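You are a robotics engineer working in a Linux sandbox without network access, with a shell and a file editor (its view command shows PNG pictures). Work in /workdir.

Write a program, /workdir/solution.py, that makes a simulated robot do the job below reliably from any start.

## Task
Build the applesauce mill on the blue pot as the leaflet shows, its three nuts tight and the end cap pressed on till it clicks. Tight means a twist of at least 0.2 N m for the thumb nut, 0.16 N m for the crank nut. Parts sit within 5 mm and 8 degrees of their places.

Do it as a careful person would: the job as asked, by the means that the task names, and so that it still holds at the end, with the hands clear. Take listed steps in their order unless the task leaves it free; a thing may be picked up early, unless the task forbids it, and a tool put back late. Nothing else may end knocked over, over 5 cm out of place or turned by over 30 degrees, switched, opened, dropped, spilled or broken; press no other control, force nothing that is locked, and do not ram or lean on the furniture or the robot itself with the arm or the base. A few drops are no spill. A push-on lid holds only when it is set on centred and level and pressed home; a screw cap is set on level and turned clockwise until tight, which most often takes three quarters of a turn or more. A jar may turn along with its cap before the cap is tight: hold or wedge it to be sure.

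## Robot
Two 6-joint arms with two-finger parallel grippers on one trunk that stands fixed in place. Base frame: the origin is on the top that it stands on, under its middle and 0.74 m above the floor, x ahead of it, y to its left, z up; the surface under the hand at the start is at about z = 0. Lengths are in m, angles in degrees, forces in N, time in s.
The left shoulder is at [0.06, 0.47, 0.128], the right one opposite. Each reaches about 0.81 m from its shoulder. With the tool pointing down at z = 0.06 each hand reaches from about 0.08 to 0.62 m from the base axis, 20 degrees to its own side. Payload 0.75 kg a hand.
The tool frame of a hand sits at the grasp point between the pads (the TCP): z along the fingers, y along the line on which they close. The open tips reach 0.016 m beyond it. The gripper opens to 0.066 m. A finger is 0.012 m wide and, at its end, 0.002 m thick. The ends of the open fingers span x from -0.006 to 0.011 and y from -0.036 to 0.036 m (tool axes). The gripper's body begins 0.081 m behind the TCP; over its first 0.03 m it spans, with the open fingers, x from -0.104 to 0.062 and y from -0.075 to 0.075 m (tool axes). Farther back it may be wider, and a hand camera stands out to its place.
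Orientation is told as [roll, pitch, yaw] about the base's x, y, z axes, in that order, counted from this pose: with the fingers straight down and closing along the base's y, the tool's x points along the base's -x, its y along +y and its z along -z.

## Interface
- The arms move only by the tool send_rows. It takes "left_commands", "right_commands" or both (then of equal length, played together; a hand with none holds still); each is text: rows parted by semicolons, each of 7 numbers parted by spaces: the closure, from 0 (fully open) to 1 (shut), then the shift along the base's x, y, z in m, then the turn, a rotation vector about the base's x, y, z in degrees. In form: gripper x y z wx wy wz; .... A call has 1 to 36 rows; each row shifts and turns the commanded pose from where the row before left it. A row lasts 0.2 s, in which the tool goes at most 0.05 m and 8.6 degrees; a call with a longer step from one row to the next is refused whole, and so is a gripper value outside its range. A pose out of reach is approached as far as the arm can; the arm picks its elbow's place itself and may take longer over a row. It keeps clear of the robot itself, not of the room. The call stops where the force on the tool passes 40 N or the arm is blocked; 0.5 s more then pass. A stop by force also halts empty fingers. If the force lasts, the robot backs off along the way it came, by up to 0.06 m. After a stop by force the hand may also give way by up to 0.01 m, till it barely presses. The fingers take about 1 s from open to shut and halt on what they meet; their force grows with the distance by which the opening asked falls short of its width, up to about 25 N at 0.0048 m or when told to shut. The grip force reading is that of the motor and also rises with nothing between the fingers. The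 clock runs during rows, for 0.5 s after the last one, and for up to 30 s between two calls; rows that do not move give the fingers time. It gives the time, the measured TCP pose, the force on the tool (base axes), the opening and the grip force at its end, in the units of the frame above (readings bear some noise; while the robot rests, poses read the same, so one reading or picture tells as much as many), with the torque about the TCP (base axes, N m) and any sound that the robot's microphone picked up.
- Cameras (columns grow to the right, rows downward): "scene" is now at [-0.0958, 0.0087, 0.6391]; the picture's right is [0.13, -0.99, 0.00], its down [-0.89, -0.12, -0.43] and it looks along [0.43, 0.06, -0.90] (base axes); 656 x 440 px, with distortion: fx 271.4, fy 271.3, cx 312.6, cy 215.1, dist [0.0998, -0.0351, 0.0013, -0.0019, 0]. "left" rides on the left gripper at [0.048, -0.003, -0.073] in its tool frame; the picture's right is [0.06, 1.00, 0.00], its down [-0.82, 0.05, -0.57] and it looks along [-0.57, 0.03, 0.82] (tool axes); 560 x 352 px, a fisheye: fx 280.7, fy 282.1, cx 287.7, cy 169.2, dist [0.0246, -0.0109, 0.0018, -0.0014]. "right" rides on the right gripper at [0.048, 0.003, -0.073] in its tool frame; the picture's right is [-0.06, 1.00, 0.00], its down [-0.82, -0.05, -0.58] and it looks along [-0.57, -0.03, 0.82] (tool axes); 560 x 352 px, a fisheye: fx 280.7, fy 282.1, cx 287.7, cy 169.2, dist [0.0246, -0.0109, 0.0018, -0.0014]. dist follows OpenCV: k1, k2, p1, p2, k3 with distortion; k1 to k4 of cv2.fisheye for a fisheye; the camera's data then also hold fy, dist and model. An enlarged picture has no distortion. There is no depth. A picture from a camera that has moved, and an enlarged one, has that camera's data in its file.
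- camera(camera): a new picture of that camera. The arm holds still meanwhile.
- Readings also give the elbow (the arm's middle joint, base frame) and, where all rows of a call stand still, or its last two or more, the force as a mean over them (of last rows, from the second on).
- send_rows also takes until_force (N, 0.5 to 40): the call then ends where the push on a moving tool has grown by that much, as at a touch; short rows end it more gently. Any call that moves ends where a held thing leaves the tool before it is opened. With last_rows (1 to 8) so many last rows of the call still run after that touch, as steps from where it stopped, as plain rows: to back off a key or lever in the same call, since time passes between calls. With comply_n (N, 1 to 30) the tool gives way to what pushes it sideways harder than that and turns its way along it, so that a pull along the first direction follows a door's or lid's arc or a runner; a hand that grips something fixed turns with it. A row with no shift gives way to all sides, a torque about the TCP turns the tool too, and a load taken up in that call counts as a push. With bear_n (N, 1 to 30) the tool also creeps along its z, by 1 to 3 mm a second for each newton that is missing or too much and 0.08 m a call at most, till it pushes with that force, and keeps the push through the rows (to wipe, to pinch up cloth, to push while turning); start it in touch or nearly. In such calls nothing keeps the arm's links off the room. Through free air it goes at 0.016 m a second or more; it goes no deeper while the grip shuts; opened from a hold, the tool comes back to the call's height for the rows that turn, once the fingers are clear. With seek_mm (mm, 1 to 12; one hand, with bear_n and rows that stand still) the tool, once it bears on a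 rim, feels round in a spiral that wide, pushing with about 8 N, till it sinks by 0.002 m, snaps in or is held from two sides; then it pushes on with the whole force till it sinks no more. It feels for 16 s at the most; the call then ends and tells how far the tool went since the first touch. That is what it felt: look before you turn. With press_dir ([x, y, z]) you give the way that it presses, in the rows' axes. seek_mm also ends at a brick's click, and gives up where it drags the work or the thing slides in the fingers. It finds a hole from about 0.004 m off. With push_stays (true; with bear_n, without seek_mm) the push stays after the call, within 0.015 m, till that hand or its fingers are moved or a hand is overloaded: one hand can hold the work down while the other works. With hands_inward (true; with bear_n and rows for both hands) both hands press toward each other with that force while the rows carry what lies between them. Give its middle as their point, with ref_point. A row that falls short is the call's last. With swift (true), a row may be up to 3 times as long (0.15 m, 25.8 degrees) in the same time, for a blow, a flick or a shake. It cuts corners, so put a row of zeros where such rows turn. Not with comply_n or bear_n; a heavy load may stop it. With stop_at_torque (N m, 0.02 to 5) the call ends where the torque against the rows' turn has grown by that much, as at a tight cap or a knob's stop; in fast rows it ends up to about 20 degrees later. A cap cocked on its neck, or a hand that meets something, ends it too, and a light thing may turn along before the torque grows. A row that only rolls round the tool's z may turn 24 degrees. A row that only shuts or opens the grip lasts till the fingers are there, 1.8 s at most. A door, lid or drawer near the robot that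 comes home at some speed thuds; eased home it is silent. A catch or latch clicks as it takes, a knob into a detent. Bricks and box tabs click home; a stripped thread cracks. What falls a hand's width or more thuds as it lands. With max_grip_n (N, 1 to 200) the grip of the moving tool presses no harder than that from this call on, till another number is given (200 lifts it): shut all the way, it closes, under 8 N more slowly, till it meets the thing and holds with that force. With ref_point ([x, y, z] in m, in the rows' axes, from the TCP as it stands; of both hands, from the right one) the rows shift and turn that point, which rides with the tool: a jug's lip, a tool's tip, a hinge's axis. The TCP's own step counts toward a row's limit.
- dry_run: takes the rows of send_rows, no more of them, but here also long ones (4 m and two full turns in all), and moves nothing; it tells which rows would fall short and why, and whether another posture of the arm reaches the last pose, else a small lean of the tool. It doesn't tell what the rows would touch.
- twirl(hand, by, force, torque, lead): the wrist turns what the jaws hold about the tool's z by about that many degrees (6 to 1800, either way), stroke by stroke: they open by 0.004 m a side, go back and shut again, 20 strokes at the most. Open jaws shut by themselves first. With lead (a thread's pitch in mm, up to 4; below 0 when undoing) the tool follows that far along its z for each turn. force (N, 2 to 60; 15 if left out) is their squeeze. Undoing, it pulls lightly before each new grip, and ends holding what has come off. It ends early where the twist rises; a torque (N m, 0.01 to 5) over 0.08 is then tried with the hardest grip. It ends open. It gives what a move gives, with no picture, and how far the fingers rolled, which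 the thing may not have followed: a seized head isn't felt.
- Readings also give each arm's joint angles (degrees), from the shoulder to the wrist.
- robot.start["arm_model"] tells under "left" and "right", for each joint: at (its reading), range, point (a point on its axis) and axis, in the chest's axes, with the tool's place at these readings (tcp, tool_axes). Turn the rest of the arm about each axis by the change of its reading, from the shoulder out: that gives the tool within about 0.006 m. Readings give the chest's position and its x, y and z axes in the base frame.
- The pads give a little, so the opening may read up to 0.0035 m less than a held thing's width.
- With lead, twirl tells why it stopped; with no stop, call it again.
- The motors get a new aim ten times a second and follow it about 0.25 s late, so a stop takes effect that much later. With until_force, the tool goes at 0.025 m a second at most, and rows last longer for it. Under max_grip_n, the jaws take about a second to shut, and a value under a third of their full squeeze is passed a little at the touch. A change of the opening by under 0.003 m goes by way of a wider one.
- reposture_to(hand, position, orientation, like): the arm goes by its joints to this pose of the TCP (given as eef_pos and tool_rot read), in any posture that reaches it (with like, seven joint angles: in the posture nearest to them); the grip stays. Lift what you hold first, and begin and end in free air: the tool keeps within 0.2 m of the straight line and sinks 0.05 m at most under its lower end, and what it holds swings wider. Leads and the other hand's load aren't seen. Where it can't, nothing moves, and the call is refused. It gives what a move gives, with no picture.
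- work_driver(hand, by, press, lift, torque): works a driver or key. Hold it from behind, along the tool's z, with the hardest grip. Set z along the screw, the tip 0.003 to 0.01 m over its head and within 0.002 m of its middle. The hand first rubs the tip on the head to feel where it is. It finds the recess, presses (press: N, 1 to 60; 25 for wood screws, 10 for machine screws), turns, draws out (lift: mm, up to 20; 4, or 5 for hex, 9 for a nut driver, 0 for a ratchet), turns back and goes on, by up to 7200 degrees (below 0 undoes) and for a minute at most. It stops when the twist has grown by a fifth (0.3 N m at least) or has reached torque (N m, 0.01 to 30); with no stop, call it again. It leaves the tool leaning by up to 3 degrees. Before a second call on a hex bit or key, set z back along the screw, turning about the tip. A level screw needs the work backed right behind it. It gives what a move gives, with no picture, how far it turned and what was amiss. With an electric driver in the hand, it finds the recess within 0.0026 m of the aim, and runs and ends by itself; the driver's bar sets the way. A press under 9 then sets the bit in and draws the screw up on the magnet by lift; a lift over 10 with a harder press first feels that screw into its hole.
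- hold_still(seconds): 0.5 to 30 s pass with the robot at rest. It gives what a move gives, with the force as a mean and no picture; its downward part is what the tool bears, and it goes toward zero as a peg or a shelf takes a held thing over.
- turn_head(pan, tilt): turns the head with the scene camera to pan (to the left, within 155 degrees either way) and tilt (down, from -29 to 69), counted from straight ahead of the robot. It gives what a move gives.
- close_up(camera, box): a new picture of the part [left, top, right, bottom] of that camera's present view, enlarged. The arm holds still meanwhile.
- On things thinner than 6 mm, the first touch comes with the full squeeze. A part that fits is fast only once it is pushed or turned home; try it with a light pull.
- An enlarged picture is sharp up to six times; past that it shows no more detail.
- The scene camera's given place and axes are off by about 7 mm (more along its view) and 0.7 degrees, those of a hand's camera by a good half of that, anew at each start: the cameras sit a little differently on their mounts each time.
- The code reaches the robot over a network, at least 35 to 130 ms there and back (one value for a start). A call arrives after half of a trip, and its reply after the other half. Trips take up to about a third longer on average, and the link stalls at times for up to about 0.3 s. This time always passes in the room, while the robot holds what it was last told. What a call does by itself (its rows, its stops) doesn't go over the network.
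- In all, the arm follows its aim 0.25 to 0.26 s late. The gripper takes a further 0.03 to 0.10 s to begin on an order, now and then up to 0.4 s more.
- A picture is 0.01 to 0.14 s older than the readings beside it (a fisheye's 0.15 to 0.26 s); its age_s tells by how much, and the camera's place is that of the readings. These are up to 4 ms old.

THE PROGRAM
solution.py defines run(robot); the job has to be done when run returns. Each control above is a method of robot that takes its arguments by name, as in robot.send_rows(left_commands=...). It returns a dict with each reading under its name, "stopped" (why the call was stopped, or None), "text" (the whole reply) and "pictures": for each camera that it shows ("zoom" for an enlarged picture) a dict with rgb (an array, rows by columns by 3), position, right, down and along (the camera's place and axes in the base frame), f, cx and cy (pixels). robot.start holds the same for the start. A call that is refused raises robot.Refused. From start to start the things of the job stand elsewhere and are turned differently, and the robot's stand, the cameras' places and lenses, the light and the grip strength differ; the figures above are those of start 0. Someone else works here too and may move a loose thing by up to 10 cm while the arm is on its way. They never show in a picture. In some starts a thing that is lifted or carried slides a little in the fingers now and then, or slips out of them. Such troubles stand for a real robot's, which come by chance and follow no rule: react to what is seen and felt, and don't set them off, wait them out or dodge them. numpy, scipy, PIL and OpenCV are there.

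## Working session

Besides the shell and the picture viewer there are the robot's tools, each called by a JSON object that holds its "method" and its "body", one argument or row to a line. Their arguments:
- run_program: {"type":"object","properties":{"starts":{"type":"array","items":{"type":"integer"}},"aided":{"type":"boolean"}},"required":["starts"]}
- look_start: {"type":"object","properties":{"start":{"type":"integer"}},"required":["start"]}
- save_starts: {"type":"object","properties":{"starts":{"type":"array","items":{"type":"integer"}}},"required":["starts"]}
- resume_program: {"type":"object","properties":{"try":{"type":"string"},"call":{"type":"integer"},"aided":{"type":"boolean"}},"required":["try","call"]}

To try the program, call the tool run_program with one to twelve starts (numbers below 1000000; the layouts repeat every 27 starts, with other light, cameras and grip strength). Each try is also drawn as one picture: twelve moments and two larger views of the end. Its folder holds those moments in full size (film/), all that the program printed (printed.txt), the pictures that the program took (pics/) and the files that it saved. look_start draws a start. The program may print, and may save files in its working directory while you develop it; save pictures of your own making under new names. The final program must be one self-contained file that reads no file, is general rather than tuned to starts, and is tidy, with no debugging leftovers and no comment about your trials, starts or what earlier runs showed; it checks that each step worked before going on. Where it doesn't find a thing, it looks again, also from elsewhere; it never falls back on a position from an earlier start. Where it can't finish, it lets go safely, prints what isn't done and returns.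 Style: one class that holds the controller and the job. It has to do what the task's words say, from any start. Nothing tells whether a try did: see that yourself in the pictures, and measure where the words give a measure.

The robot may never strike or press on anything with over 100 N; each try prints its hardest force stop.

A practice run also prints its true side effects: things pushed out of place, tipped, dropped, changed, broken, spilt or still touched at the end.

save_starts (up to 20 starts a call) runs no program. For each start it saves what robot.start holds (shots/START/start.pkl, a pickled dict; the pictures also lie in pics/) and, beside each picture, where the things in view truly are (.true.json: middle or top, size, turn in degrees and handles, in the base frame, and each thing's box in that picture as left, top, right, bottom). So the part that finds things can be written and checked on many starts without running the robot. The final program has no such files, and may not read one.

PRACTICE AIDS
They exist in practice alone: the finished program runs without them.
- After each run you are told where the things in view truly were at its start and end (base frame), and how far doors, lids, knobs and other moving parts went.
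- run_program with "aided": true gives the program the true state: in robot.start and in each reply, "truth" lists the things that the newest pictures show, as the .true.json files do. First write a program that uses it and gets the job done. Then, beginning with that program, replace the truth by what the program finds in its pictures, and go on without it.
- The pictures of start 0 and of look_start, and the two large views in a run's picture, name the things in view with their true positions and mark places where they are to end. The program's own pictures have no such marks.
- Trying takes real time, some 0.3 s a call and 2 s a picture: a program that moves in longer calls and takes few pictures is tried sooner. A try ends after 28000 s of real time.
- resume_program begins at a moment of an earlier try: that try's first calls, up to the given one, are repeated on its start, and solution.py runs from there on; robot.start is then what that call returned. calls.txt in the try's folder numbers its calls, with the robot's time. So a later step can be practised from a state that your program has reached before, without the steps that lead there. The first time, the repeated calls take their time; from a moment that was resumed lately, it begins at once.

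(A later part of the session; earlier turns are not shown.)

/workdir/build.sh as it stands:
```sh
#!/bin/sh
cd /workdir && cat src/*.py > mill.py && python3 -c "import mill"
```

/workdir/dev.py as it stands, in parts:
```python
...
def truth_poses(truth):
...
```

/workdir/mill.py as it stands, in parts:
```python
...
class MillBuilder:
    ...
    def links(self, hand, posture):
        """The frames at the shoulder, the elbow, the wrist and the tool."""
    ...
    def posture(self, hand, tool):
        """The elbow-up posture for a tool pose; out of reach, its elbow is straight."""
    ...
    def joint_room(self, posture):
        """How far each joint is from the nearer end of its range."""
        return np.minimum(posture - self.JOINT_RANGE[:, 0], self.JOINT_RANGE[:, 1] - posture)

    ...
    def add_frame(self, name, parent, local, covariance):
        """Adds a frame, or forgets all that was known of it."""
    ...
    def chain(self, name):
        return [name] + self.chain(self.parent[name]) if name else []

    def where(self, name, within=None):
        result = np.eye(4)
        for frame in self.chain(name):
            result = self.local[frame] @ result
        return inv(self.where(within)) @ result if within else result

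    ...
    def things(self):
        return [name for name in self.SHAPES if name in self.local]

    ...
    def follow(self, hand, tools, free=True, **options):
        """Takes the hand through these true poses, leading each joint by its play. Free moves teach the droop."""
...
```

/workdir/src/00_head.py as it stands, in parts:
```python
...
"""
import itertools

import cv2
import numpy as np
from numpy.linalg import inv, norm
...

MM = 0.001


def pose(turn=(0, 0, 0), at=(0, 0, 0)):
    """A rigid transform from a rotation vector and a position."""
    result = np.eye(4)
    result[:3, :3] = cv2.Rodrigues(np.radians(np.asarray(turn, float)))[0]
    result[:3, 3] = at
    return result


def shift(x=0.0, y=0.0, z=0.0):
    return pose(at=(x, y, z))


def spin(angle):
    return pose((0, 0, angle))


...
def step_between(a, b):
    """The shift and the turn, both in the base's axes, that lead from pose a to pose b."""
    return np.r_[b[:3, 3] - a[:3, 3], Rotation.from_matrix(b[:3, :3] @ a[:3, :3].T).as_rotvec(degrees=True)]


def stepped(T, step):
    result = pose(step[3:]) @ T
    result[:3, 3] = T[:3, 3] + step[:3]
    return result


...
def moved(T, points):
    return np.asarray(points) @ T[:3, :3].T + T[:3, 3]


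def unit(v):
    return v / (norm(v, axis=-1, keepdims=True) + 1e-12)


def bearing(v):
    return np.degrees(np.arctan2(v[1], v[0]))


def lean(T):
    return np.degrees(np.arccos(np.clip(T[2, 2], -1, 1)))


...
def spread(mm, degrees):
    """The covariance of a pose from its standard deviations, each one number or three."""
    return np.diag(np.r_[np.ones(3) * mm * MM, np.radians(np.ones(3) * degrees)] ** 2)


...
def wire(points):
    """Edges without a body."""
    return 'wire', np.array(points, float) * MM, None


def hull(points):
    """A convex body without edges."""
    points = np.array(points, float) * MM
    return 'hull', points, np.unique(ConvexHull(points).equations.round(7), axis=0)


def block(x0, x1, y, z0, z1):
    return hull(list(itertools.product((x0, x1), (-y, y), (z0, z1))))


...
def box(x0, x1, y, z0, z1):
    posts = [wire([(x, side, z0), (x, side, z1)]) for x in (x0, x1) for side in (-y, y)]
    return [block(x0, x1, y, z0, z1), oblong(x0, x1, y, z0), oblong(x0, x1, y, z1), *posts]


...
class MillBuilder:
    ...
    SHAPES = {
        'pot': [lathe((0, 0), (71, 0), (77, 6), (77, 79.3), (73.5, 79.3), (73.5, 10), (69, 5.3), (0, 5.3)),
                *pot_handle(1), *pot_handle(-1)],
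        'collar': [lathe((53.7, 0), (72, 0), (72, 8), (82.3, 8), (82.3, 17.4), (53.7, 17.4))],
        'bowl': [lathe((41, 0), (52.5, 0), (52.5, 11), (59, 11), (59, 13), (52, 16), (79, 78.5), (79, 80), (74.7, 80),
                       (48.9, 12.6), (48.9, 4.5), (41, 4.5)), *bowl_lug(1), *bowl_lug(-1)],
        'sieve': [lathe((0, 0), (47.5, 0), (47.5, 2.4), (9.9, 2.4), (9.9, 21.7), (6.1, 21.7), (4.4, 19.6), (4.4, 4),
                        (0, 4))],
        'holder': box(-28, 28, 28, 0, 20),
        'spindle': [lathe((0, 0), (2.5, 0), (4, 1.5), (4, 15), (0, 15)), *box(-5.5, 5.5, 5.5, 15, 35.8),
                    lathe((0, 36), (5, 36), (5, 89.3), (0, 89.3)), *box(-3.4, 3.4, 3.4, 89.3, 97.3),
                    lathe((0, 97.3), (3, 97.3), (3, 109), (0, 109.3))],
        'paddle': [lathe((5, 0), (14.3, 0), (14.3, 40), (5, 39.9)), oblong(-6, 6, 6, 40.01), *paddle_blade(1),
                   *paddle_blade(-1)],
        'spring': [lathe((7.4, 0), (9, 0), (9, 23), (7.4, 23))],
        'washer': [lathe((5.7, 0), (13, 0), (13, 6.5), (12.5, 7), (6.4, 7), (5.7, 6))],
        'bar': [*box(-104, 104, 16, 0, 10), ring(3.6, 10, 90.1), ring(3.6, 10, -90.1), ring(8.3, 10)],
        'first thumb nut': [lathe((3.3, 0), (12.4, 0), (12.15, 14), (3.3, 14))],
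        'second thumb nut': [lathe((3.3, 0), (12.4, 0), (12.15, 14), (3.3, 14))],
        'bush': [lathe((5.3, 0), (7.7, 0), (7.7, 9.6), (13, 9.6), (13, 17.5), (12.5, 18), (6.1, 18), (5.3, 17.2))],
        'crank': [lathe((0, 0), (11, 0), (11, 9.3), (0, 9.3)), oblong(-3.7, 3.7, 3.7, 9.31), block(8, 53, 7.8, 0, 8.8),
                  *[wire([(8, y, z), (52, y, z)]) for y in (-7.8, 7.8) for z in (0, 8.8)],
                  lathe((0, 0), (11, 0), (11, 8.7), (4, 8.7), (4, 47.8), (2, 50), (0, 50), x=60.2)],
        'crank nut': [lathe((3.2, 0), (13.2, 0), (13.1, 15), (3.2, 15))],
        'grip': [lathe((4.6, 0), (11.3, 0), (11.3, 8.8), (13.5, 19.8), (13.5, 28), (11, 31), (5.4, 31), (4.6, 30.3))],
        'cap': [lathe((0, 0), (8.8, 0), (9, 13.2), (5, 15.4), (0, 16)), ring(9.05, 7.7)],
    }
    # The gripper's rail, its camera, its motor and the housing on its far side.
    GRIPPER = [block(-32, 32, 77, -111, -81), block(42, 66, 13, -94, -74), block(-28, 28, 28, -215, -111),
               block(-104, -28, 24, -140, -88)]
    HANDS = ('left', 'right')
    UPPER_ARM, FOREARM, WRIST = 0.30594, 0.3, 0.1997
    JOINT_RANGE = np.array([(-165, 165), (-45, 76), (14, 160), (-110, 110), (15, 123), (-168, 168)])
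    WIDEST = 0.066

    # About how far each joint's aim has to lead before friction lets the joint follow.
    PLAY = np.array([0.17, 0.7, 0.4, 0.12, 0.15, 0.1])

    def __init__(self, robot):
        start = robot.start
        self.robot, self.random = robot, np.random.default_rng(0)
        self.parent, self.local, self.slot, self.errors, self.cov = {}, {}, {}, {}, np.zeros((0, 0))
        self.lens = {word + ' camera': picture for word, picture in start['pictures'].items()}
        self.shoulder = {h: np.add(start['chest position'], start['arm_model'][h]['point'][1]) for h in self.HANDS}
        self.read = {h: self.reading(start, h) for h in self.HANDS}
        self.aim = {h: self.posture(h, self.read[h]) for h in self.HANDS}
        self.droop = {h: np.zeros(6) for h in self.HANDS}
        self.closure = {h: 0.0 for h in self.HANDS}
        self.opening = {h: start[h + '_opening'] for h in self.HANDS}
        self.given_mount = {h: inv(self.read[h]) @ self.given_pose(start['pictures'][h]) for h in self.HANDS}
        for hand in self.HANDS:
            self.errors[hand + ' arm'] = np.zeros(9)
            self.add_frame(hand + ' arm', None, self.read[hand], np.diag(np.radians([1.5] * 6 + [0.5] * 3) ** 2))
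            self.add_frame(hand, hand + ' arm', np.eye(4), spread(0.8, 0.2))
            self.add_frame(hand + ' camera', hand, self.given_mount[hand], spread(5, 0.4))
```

```bash
cd /workdir && python3 - <<'E'
import pickle
D=pickle.load(open('runs/009_start3/log.pkl','rb'))
print([(l['r']['left_opening'],l['r']['left_gripper_force']) for l in D['log'] if l['tag']=='fingers'])
s=open('src/00_head.py').read()
s=s.replace('''    GRIPPER = [block(-32, 32, 77, -111, -81), block(42, 66, 13, -94, -74), block(-28, 28, 28, -215, -111),
               block(-104, -28, 24, -140, -88)]
''','''    GRIPPER = [block(-24, 22, 76, -112, -81), block(42, 64, 11, -92, -72), block(-28, 28, 28, -225, -112),
               block(-106, -24, 24, -145, -90)]
''')
s=s.replace('''        'holder': box(-28, 28, 28, 0, 20),
''','''        'holder': box(-28, 28, 28, 0, 20),
        'leaflet': [wire([(0, 210, 2), (153, 210, 265), (153, -210, 265), (0, -210, 2), (0, 210, 2)]),
                    hull([(x, y, z) for x, z in ((1, 0), (154, 265), (193, 0)) for y in (-209, 209)])],
''')
s=s.replace('''import itertools

import cv2''','''import itertools
from collections import namedtuple

import cv2''')
s=s.replace('''MM = 0.001
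''','''MM = 0.001

# base: the part that it goes on; seat: its place there; entry: the height over the seat where it may first touch;
# period: the turn after which it looks the same, 0 if round; pads: the heights to grip it at; width: its width there.
Part = namedtuple('Part', 'base seat entry period pads width')
''')
s=s.replace('''    # The gripper's rail''','''    # The leaflet's steps, in their order.
    PARTS = {
        'collar': Part('pot', (0, 0, 71.3), 8, 0, (12,), 28.6),
        'bowl': Part('collar', (0, 0, 6.4), 11, 180, (55,), 3),
        'sieve': Part('bowl', (0, 0, 4.5), 10, 0, (11,), 19.8),
        'spindle': Part('sieve', (0, 0, 6.7), 15, 90, (72, 84), 10),
        'paddle': Part('spindle', (0, 0, -4), 113, 180, (30,), 28.6),
        'spring': Part('spindle', (0, 0, 36), 73, 0, (13,), 18),
        'washer': Part('spindle', (0, 0, 59), 50, 0, (5,), 26),
        'bar': Part('bowl', (0, 0, 80), 21, 180, (5.5,), 32),
        'first thumb nut': Part('bowl', (90, 0, 90), 11, 0, (7,), 24.5),
        'second thumb nut': Part('bowl', (-90, 0, 90), 11, 0, (7,), 24.5),
        'bush': Part('spindle', (0, 0, 69.2), 40, 0, (13,), 26),
        'crank': Part('spindle', (0, 0, 89.3), 20, 360, (5.5,), 15.6),
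        'crank nut': Part('spindle', (0, 0, 98.6), 11, 0, (8,), 26.2),
        'grip': Part('crank', (60.2, 0, 8.7), 41, 0, (23,), 27),
        'cap': Part('crank', (60.2, 0, 41), 9, 0, (7,), 18),
    }
    # The gripper's rail''')
s=s.replace('''        for hand in self.HANDS:
            self.errors''','''        self.skins = {name: self.skin(shape, 0.003) for name, shape in self.SHAPES.items()}
        self.body = self.skin(self.GRIPPER, 0.012)
        self.finger = self.skin(finger(1, 0), 0.006)
        self.unknown = np.zeros(self.MAP, np.float32)
        for hand in self.HANDS:
            self.errors''')
s=s.replace('''    WIDEST = 0.066
''','''    WIDEST = 0.066
    DOWN = pose((0, 180, 0))
    PAD = np.array([0.002, 0, 0.012])
    MAP, CELL, MAP_CORNER = (330, 500), 0.004, np.array([-0.4, -1.0])
''')
open('src/00_head.py','w').write(s)
E
cat > src/40_plan.py <<'E'

    # ---- Planning ----

    @staticmethod
    def skin(shape, gap):
        """Points all over a shape's surface."""
        points = []
        for kind, corners, centre in shape:
            if kind == 'lathe':
                for a, b in zip(corners, np.roll(corners, -1, 0)):
                    for r, z in np.linspace(a, b, int(norm(b - a) / gap) + 2):
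                        angles = np.linspace(0, 2 * np.pi, int(2 * np.pi * r / gap) + 6)
                        points.append(centre + np.c_[r * np.cos(angles), r * np.sin(angles), z + 0 * angles])
            elif kind == 'hull':
                for triangle in corners[ConvexHull(corners).simplices]:
                    count = int(norm(np.ptp(triangle, axis=0)) / gap) + 1
                    i, j = np.tril_indices(count + 1)
                    points.append(np.c_[count - i, i - j, j] @ triangle / count)
        points = np.vstack(points)
        return points[np.unique(np.round(points / gap * 1.5), axis=0, return_index=True)[1]]

    def cells(self, points):
        return tuple(np.clip(np.round((points[:, :2] - self.MAP_CORNER) / self.CELL), 0, np.subtract(self.MAP, 1))
                     .astype(int).T)

    def held(self, hand):
        return [name for name in self.things() if hand in self.chain(name)]

    def relief(self, but=()):
        """Height maps of what stands on the table: as it is, and swollen by ever wider margins."""
        heights = np.full(self.MAP, -1, np.float32)
        places = np.moveaxis(np.indices(self.MAP), 0, 2) * self.CELL + self.MAP_CORNER
        heights[(places[..., 0] < 0) & (abs(places[..., 1]) < 0.04) | (norm(places, axis=2) < 0.04)] = 0.7
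        for shoulder in self.shoulder.values():
            distance = norm(places - shoulder[:2], axis=2)
            heights[distance < 0.085], heights[distance < 0.065] = 0.02, 0.15
        for name in self.things():
            if name not in (*but, *self.held('left'), *self.held('right')):
                points = moved(self.where(name), self.skins[name])
                np.maximum.at(heights, self.cells(points), points[:, 2].astype(np.float32))
        return np.array([cv2.dilate(heights, cv2.getStructuringElement(cv2.MORPH_ELLIPSE, (2 * n + 1,) * 2))
                         + 0.7 * n * self.CELL for n in (0, 1, 2, 4, 7)])

    def crowding(self, hand, posture, opening, relief, load=None):
        """A cost for how near the arm comes to anything; infinite where it would touch."""
        _, elbow, wrist, tool = self.links(hand, posture)
        finger = self.finger + (0, opening / 2, 0)
        forearm = np.linspace(elbow[:3, 3], wrist[:3, 3], 25) - (0, 0, 0.04)
        bulk = np.vstack([moved(tool, self.body), forearm])
        points = np.vstack([bulk, *[moved(tool, p) for p in (finger, finger * (1, -1, 1), load) if p is not None]])
        cells = self.cells(points)
        near = (relief[:, cells[0], cells[1]] > points[:, 2]).sum(1)
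        if near[0] or bulk[:, 2].min() < 0.008:
            return np.inf
        return near ** 0.3 @ (0, 6, 3, 1, 0.3) + 300 * max(0, (self.unknown[cells] - points[:, 2]).max())

    def strain(self, hand, tool, opening, rise, relief):
        """A cost for working at a pose and rising from it; infinite where that can't be done."""
        postures = np.array([self.posture(hand, shift(z=z) @ tool) for z in (0, rise)])
        room = self.joint_room(postures - np.degrees(self.errors[hand + ' arm'][:6])).min(0)
        if room.min() < 0:
            return np.inf
        return (np.exp(-room / 6).sum() * 6 + abs(postures[0, [3, 5]]) @ (0.03, 0.02)
                + self.crowding(hand, postures[0], opening, relief))

    def tool_at(self, point, azimuth, tilt=0.0, side=0.0):
        """The tool with its pads at a point; its camera looks toward the azimuth, and its fingers tilt that way."""
        return pose((0, 0, azimuth), point) @ pose((side, 0, 0)) @ pose((0, -tilt, 0)) @ self.DOWN @ shift(*-self.PAD)

    def grasps(self, name, tilts):
        """The ways to hold a part: each with a cost and the tool's pose in the part's frame."""
        for tilt, (rank, z) in itertools.product(tilts, enumerate(self.PARTS[name].pads)):
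            cost = (tilt / 15) ** 2 + 2 * rank
            z = MM * max(z, 5 + 0.03 * abs(tilt))
            if name == 'collar':
                for a, way in itertools.product(range(0, 360, 15), (90, -90)):
                    yield cost, spin(a) @ self.tool_at((0.068, 0, z), way, tilt)
            elif name == 'bowl':
                for a, half, way in itertools.product(range(30, 151, 15), (0, 180), (1, -1)):
                    yield cost, spin(a + half) @ self.tool_at((0.0665, 0, z), 90 * way, tilt, 21 * way)
            elif name in ('bar', 'crank'):
                for (order, x), a in itertools.product(enumerate((0, -15, 15) if name == 'bar' else (26, 34)), (0, 180)):
                    yield cost + 4 * bool(order), self.tool_at((x * MM, 0, z), a, tilt)
            else:
                for a in range(0, 360, 15):
                    grasp = self.tool_at((0, 0, z), a, tilt)
                    yield cost, grasp @ shift(self.PAD[0]) if 'nut' in name and not tilt else grasp

    def gap(self, name):
        """The opening with which the fingers go over a part."""
        return (self.PARTS[name].width + (24 if name == 'bowl' else 14)) * MM

    def options(self, hand, name, places, rise, tilts, relief):
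        """For each grasp, the cost of the best of these places for the part, and that place."""
        known, result = {}, []
        for cost, grasp in self.grasps(name, tilts):
            strains = []
            for place in places:
                key = ((place @ grasp).round(4) + 0).tobytes()
                if key not in known:
                    known[key] = self.strain(hand, place @ grasp, self.gap(name), rise, relief)
                strains.append(known[key])
            result.append((cost + min(strains), grasp, places[np.argmin(strains)]))
        return result

    def best_move(self, hand, name, starts, ends, rise, tilts):
        """The cheapest way for a hand to take a part from one place to another: cost, hand, grasp and the end."""
        relief = self.relief(but=[name])
        picks = self.options(hand, name, starts, 0.03, tilts, relief)
        puts = self.options(hand, name, ends, rise, tilts, relief) if min(p[0] for p in picks) < np.inf else picks
        return min(((a[0] + b[0], hand, *b[1:]) for a, b in zip(picks, puts)), key=lambda move: move[0])

    def raised(self, hand, tool, height):
        """The tool at that height at least, drawn in toward the shoulder as far as the reach demands."""
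        result = shift(z=max(0, height - tool[2, 3])) @ tool
        wrist = result[:3, 3] - self.WRIST * tool[:3, 2] - self.shoulder[hand]
        excess = norm(wrist[:2]) - np.sqrt(max(0.596 ** 2 - wrist[2] ** 2, 0.01))
        return shift(*-unit(wrist[:2]) * max(excess, 0)) @ result

    def travel(self, hand, goal):
        """Goes up, across and down to a pose, no higher than it takes to clear everything well."""
        relief, start, routes = self.relief(), self.where(hand), []
        load = np.vstack([np.zeros((0, 3)), *[moved(self.where(n, hand), self.skins[n][::5]) for n in self.held(hand)]])
        for height in np.arange(min(start[2, 3], goal[2, 3], 0.3), 0.37, 0.02):
            a, b = (self.posture(hand, self.raised(hand, tool, height)) for tool in (start, goal))
            across = np.linspace(a, b, int(abs((b - a) * (1, 1, 1, 0.5, 0.5, 0.4)).max() / 3) + 2)
            crowding = np.array([min(self.crowding(hand, p, self.opening[hand], relief, load), 1000) for p in across])
            routes.append((crowding.max() + 40 * height, len(routes), across))
            if crowding.max() < 1:
                break
        tools = [self.links(hand, posture)[3] for posture in min(routes)[2]]
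        return self.follow(hand, self.line(start, tools[0], 0.025) + tools[1:] + self.line(tools[-1], goal, 0.02), rest=4)

    @staticmethod
    def line(a, b, length):
        """Poses along the straight way from a to b, in steps of that length at most."""
        step = step_between(a, b)
        count = int(np.ceil(max(norm(step[:3]) / length, norm(step[3:]) / 6) - 0.01))
        return [stepped(a, step * (i + 1) / count) for i in range(count)]
E
./build.sh
cat > t_plan.py <<'E'
from dev import *
import json
LF={0:(.53,.08),1:(.5,.15),2:(.56,.12),3:(.535,.08),4:(.54,.1),5:(.52,.1),6:(.565,.17),7:(.52,.01),8:(.497,.093),9:(.565,.08),10:(.493,.075),11:(.555,.15),12:(.52,.13),13:(.51,.04),14:(.545,.08),15:(.585,.12),16:(.52,.06),17:(.56,.08),18:(.55,.11),19:(.5,.14),20:(.52,.02),21:(.58,.1),22:(.565,.1),23:(.565,.13),24:(.515,.09),25:(.535,.08),26:(.54,.1)}
def world(S,cls=MillBuilder):
    class R: start=pickle.load(open(f'shots/{S}/start.pkl','rb'))
    m=cls(R); TP=truth_poses(json.load(open(f'shots/{S}/pics/000_scene.true.json'))['things'])
    TP['holder']=TP['spindle']@shift(z=-.005); TP['leaflet']=shift(*LF[S%27])
    for n,T in TP.items(): m.add_frame(n,None,T,spread(1,1))
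    return m
if __name__=='__main__':
  for S in map(int,sys.argv[1:]):
    m=world(S); t=time.time(); print(S,end=' ')
    for n,p in m.PARTS.items():
        seat=m.where(p.base)@shift(*np.multiply(p.seat,MM))
        if n=='bowl': seat=pose((0,0,bearing(seat[:3,3]-m.shoulder['left'])+90),seat[:3,3])
        ends=[seat@spin(a) for a in range(0,360,15 if p.period==0 or n=='spindle' else 90 if p.base=='spindle' else 180)]
        tilts=(0,15,30,45,60,-15,-30)
        d=[m.best_move(h,n,[m.where(n)],ends,p.entry*MM+.012,(0,) if 'nut' in n else tilts) for h in (m.HANDS if n in('collar','spindle','bowl') else ['left'])]
        d=min(d,key=lambda x:x[0])
        s='%s%.0f/t%.0f'%(d[1][0],d[0],180-lean(d[2]))
        if d[0]>70:
            pk=min([(o[0],h,180-lean(o[1])) for h in m.HANDS for o in m.options(h,n,[m.where(n)],.03,tilts,m.relief([n]))])
            pt=min([(o[0],180-lean(o[1])) for o in m.options('left',n,ends,p.entry*MM+.012,(0,) if 'nut' in n else tilts,m.relief([n]))])
            s=('' if d[0]==np.inf else s)+'[%s%.0f/t%.0f>%.0f/t%.0f]'%(pk[1][0],pk[0],pk[2],*pt)
        print(n[:3]+n[-1]+':'+s,end=' ',flush=True)
        m.add_frame(n,None,seat,spread(1,1))
    print('%.0fs'%(time.time()-t))
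E
export OMP_NUM_THREADS=1; (python3 t_plan.py $(seq 0 13) > /tmp/p1.txt 2>&1 & python3 t_plan.py $(seq 14 26) > /tmp/p2.txt 2>&1; wait); cat /tmp/p1.txt /tmp/p2.txt
```

```text
[(0.066, 0.0), (0.066, 0.0), (0.0259, 0.0), (0.0259, 0.0), (0.0, 25.7), (0.0, 25.7)]
0 colr:r5/t0 bowl:l2/t21 siee:l7/t0 spie:r9/t30 pade:[r0/t0>6/t0] sprg:[r0/t0>7/t0] wasr:l9/t0 barr:[r1/t0>10/t0] firt:l9/t0 sect:l11/t0 bush:l27/t0 crak:[r6/t15>3/t0] crat:[r0/t0>10/t0] grip:l7/t15 capp:[r0/t0>10/t0] 3s
1 colr:l5/t0 bowl:l2/t21 siee:l7/t0 spie:r11/t30 pade:[r0/t0>6/t0] sprg:[r1/t0>6/t0] wasr:l8/t0 barr:[r3/t15>10/t0] firt:l9/t0 sect:[l18/t15>9/t0] bush:l24/t0 crak:[r2/t0>4/t0] crat:[r1/t0>9/t0] grip:l14/t30 capp:l10/t0 3s
2 colr:l5/t0 bowl:l2/t21 siee:l7/t0 spie:r13/t30 pade:[r0/t0>8/t0] sprg:[r1/t15>7/t0] wasr:l6/t0 barr:[r11/t15>10/t0] firt:l10/t0 sect:l10/t0 bush:l25/t0 crak:[r3/t15>4/t0] crat:[r2/t15>10/t0] grip:[r0/t0>5/t15] capp:[r0/t0>11/t15] 3s
3 colr:r5/t0 bowl:l2/t21 siee:l7/t0 spie:r10/t30 pade:[r1/t15>6/t0] sprg:[r2/t0>6/t0] wasr:l7/t0 barr:l32/t30 firt:l11/t0 sect:l9/t0 bush:l25/t0 crak:[r1/t0>3/t0] crat:[r0/t0>9/t0] grip:l54/t60 capp:[r3/t0>10/t0] 3s
4 colr:r5/t0 bowl:l2/t21 siee:l7/t0 spie:r10/t30 pade:[r0/t0>6/t0] sprg:[r0/t0>7/t0] wasr:l7/t0 barr:[r1/t0>10/t0] firt:l11/t0 sect:l12/t0 bush:l25/t0 crak:[r4/t15>3/t0] crat:[r1/t0>9/t0] grip:l13/t15 capp:l15/t15 3s
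5 colr:r5/t0 bowl:l2/t21 siee:l7/t0 spie:r9/t30 pade:l40/t30 sprg:l18/t30 wasr:l6/t0 barr:[r1/t0>9/t0] firt:l10/t0 sect:l10/t0 bush:l25/t0 crak:l21/t0 crat:[r1/t15>10/t0] grip:[r10/t30>4/t0] capp:[r0/t0>10/t0] 2s
6 colr:l5/t0 bowl:l3/t21 siee:l8/t0 spie:r51/t60 pade:l10/t15 sprg:[r2/t15>7/t0] wasr:l11/t15 barr:l30/t30 firt:l10/t0 sect:l10/t0 bush:l25/t0 crak:[r2/t15>3/t0] crat:[r2/t15>9/t0] grip:[r0/t0>6/t0] capp:l25/t30 2s
7 colr:r5/t0 bowl:l2/t21 siee:l7/t0 spie:r9/t30 pade:[r0/t0>6/t0] sprg:[r4/t15>6/t0] wasr:l10/t0 barr:[r1/t0>10/t0] firt:l11/t0 sect:l9/t0 bush:l25/t0 crak:[r1/t0>3/t0] crat:l28/t0 grip:[r1/t0>4/t0] capp:[r1/t0>10/t0] 3s
8 colr:r4/t0 bowl:l2/t21 siee:l7/t0 spie:r3/t15 pade:[r0/t0>6/t0] sprg:[r1/t0>7/t0] wasr:l7/t0 barr:[r2/t0>10/t0] firt:l10/t0 sect:l9/t0 bush:l24/t0 crak:l12/t0 crat:[r2/t0>9/t0] Traceback (most recent call last):
  File "/workdir/t_plan.py", line 18, in <module>
    d=[m.best_move(h,n,[m.where(n)],ends,p.entry*MM+.012,(0,) if 'nut' in n else tilts) for h in (m.HANDS if n in('collar','spindle','bowl') else ['left'])]
                        ~~~~~~~^^^
  File "/workdir/mill.py", line 297, in where
    for frame in self.chain(name):
                 ~~~~~~~~~~^^^^^^
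  File "/workdir/mill.py", line 293, in chain
    return [name] + self.chain(self.parent[name]) if name else []
                               ~~~~~~~~~~~^^^^^^
KeyError: 'grip'
14 colr:r6/t0 bowl:l2/t21 siee:l7/t0 spie:r9/t30 pade:[r0/t0>7/t0] sprg:[r1/t0>7/t0] wasr:l17/t30 barr:[r2/t0>9/t0] firt:l11/t0 sect:l12/t0 bush:l25/t0 crak:[r9/t15>3/t0] crat:[r5/t15>10/t0] grip:[r0/t0>5/t15] capp:[r2/t0>11/t15] 3s
15 colr:l6/t0 bowl:l2/t21 siee:l7/t0 spie:r24/t45 pade:[r0/t0>7/t0] sprg:[r1/t0>6/t0] wasr:l6/t0 barr:[r2/t0>10/t0] firt:l10/t0 sect:l10/t0 bush:l26/t0 crak:l5/t0 crat:[r0/t0>9/t0] grip:l17/t30 capp:[r0/t0>10/t0] 3s
16 colr:r4/t0 bowl:l2/t21 siee:l7/t0 spie:r2/t15 pade:[r0/t0>6/t0] sprg:[r0/t0>7/t0] wasr:l5/t0 barr:[r1/t0>10/t0] firt:l11/t0 sect:l10/t0 bush:l28/t0 crak:l30/t45 crat:[r0/t0>10/t0] grip:[r2/t0>5/t0] capp:[r0/t0>10/t0] 3s
17 colr:r5/t0 bowl:l2/t21 siee:l7/t0 spie:r10/t30 pade:[r0/t0>7/t0] sprg:[r0/t0>7/t0] wasr:l6/t0 barr:[r1/t0>10/t0] firt:l10/t0 sect:l9/t0 bush:l25/t0 crak:l27/t15 crat:[r0/t0>9/t0] grip:l58/t60 capp:l12/t0 3s
18 colr:l5/t0 bowl:l2/t21 siee:l7/t0 spie:r24/t45 pade:[r0/t0>6/t0] sprg:[r1/t0>7/t0] wasr:l6/t0 barr:l20/t15 firt:l10/t0 Traceback (most recent call last):
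  File "/workdir/t_plan.py", line 18, in <module>
    d=[m.best_move(h,n,[m.where(n)],ends,p.entry*MM+.012,(0,) if 'nut' in n else tilts) for h in (m.HANDS if n in('collar','spindle','bowl') else ['left'])]
                        ~~~~~~~^^^
  File "/workdir/mill.py", line 297, in where
    for frame in self.chain(name):
                 ~~~~~~~~~~^^^^^^
  File "/workdir/mill.py", line 293, in chain
    return [name] + self.chain(self.parent[name]) if name else []
                               ~~~~~~~~~~~^^^^^^
KeyError: 'second thumb nut'
```

```bash
cd /workdir && sed -i "s/^        seat=m.where(p.base)@shift/        if n not in m.local: print(n,'MISSING',end=' '); continue\n&/" t_plan.py; export OMP_NUM_THREADS=1; (python3 t_plan.py $(seq 8 13) > /tmp/p1.txt 2>&1 & python3 t_plan.py $(seq 18 26) > /tmp/p2.txt 2>&1; wait); cat /tmp/p1.txt /tmp/p2.txt | sed 's/\/t0//g'
```

```text
8 colr:r4 bowl:l2/t21 siee:l7 spie:r3/t15 pade:[r0>6] sprg:[r1>7] wasr:l7 barr:[r2>10] firt:l10 sect:l9 bush:l24 crak:l12 crat:[r2>9] grip MISSING capp:[r0>5] 2s
9 colr:r4 bowl:l2/t21 siee:l7 spie:r3/t15 pade:[r0>7] sprg:l13/t15 wasr:l8 barr:[r11/t15>10] firt:l11 sect:l10 bush:l25 crak:[r0>4] crat:l16 grip:l19/t30 capp:l14/t15 2s
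Traceback (most recent call last):
  File "/workdir/t_plan.py", line 12, in <module>
    m=world(S); t=time.time(); print(S,end=' ')
  File "/workdir/t_plan.py", line 7, in world
    TP['holder']=TP['spindle']@shift(z=-.005); TP['leaflet']=shift(*LF[S%27])
                 ~~^^^^^^^^^^^
KeyError: 'spindle'
18 colr:l5 bowl:l2/t21 siee:l7 spie:r24/t45 pade:[r0>6] sprg:[r1>7] wasr:l6 barr:l20/t15 firt:l10 second thumb nut MISSING bush:l24 crak:[r3>3] crat:[l5/t15>10] grip:[r2/t15>4] capp:[r0>10] 3s
19 colr:l5 bowl:l2/t21 siee:l7 spie:r23/t45 pade:[r0>6] sprg:[r0>7] wasr:l6 barr:[r1>10] firt:l10 sect:l10 bush:l26 crak:[r1>3] crat:l20 grip:[r0>5] capp:[r0>10] 3s
20 colr:l5 bowl:l2/t21 siee:l7 spie:r9/t30 pade:[r0>8/t15] sprg:[r1>8/t15] wasr:l8 barr:[r2>10] firt:l11 sect:l11 bush:l27 crak:[r3/t15>4] crat:[r0>11] grip:[r0>5/t15] capp:[r0>12/t15] 3s
21 colr:l6 bowl:l2/t21 siee:l7 spie:r24/t45 pade:[r0>8/t15] sprg:[r1/t15>8/t15] wasr:l19/t30 barr:[r11/t15>10] firt:l12 sect:l11 bush:l27 crak:[r3/t15>4] crat:[r6/t30>11] grip:[r0>6/t15] capp:[r0>11/t15] 3s
22 colr:l5 bowl:l2/t21 siee:l7 spie:r23/t45 pade:[r0>6] sprg:[r1>6] wasr:l9/t15 barr:[r1>9] firt:l11 sect:l10 bush:l23 crak:l11/t15 crat:[r0>9] grip:l25/t45 capp:l23/t15 2s
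23 colr:l5 bowl:l3/t21 siee:l7 spie:r23/t45 pade:[r0>6] sprg:[r1>7] wasr:l6 barr:l42/t30 firt:l14 sect:l11 bush:l24 crak:[linf>4] crat:[r0>10] grip:l15/t30 capp:l41/t45 3s
24 colr:r4 bowl:l2/t21 siee:l7 spie:r2/t15 pade:[r0>6] sprg:l20/t30 wasr:l10 barr:l23/t30 firt:l10 sect:l26 bush:l25 crak:l8/t15 crat:[r1>9] grip:[r1>4] capp:[r2>10] 3s
25 colr:r5 bowl:l2/t21 siee:l7 spie:r5/t15 pade:[r0>7] sprg:[r0>7] wasr:l7 barr:[r2>10] firt:l10 sect:l9 bush:l25 crak:l33/t45 crat:[r3/t15>10] grip:[r0>5/t15] capp:l12/t15 3s
26 colr:r7 bowl:l2/t21 siee:l7 spie:r10/t30 pade:[r0>8/t15] sprg:[r0>8/t15] wasr:l12/t15 barr:[r13/t15>10] firt:l12 sect:l11 bush:l27 crak:[r6/t15>4] crat:[r2>11] grip:[r0>5/t15] capp:[r0>11/t15] 3s
```

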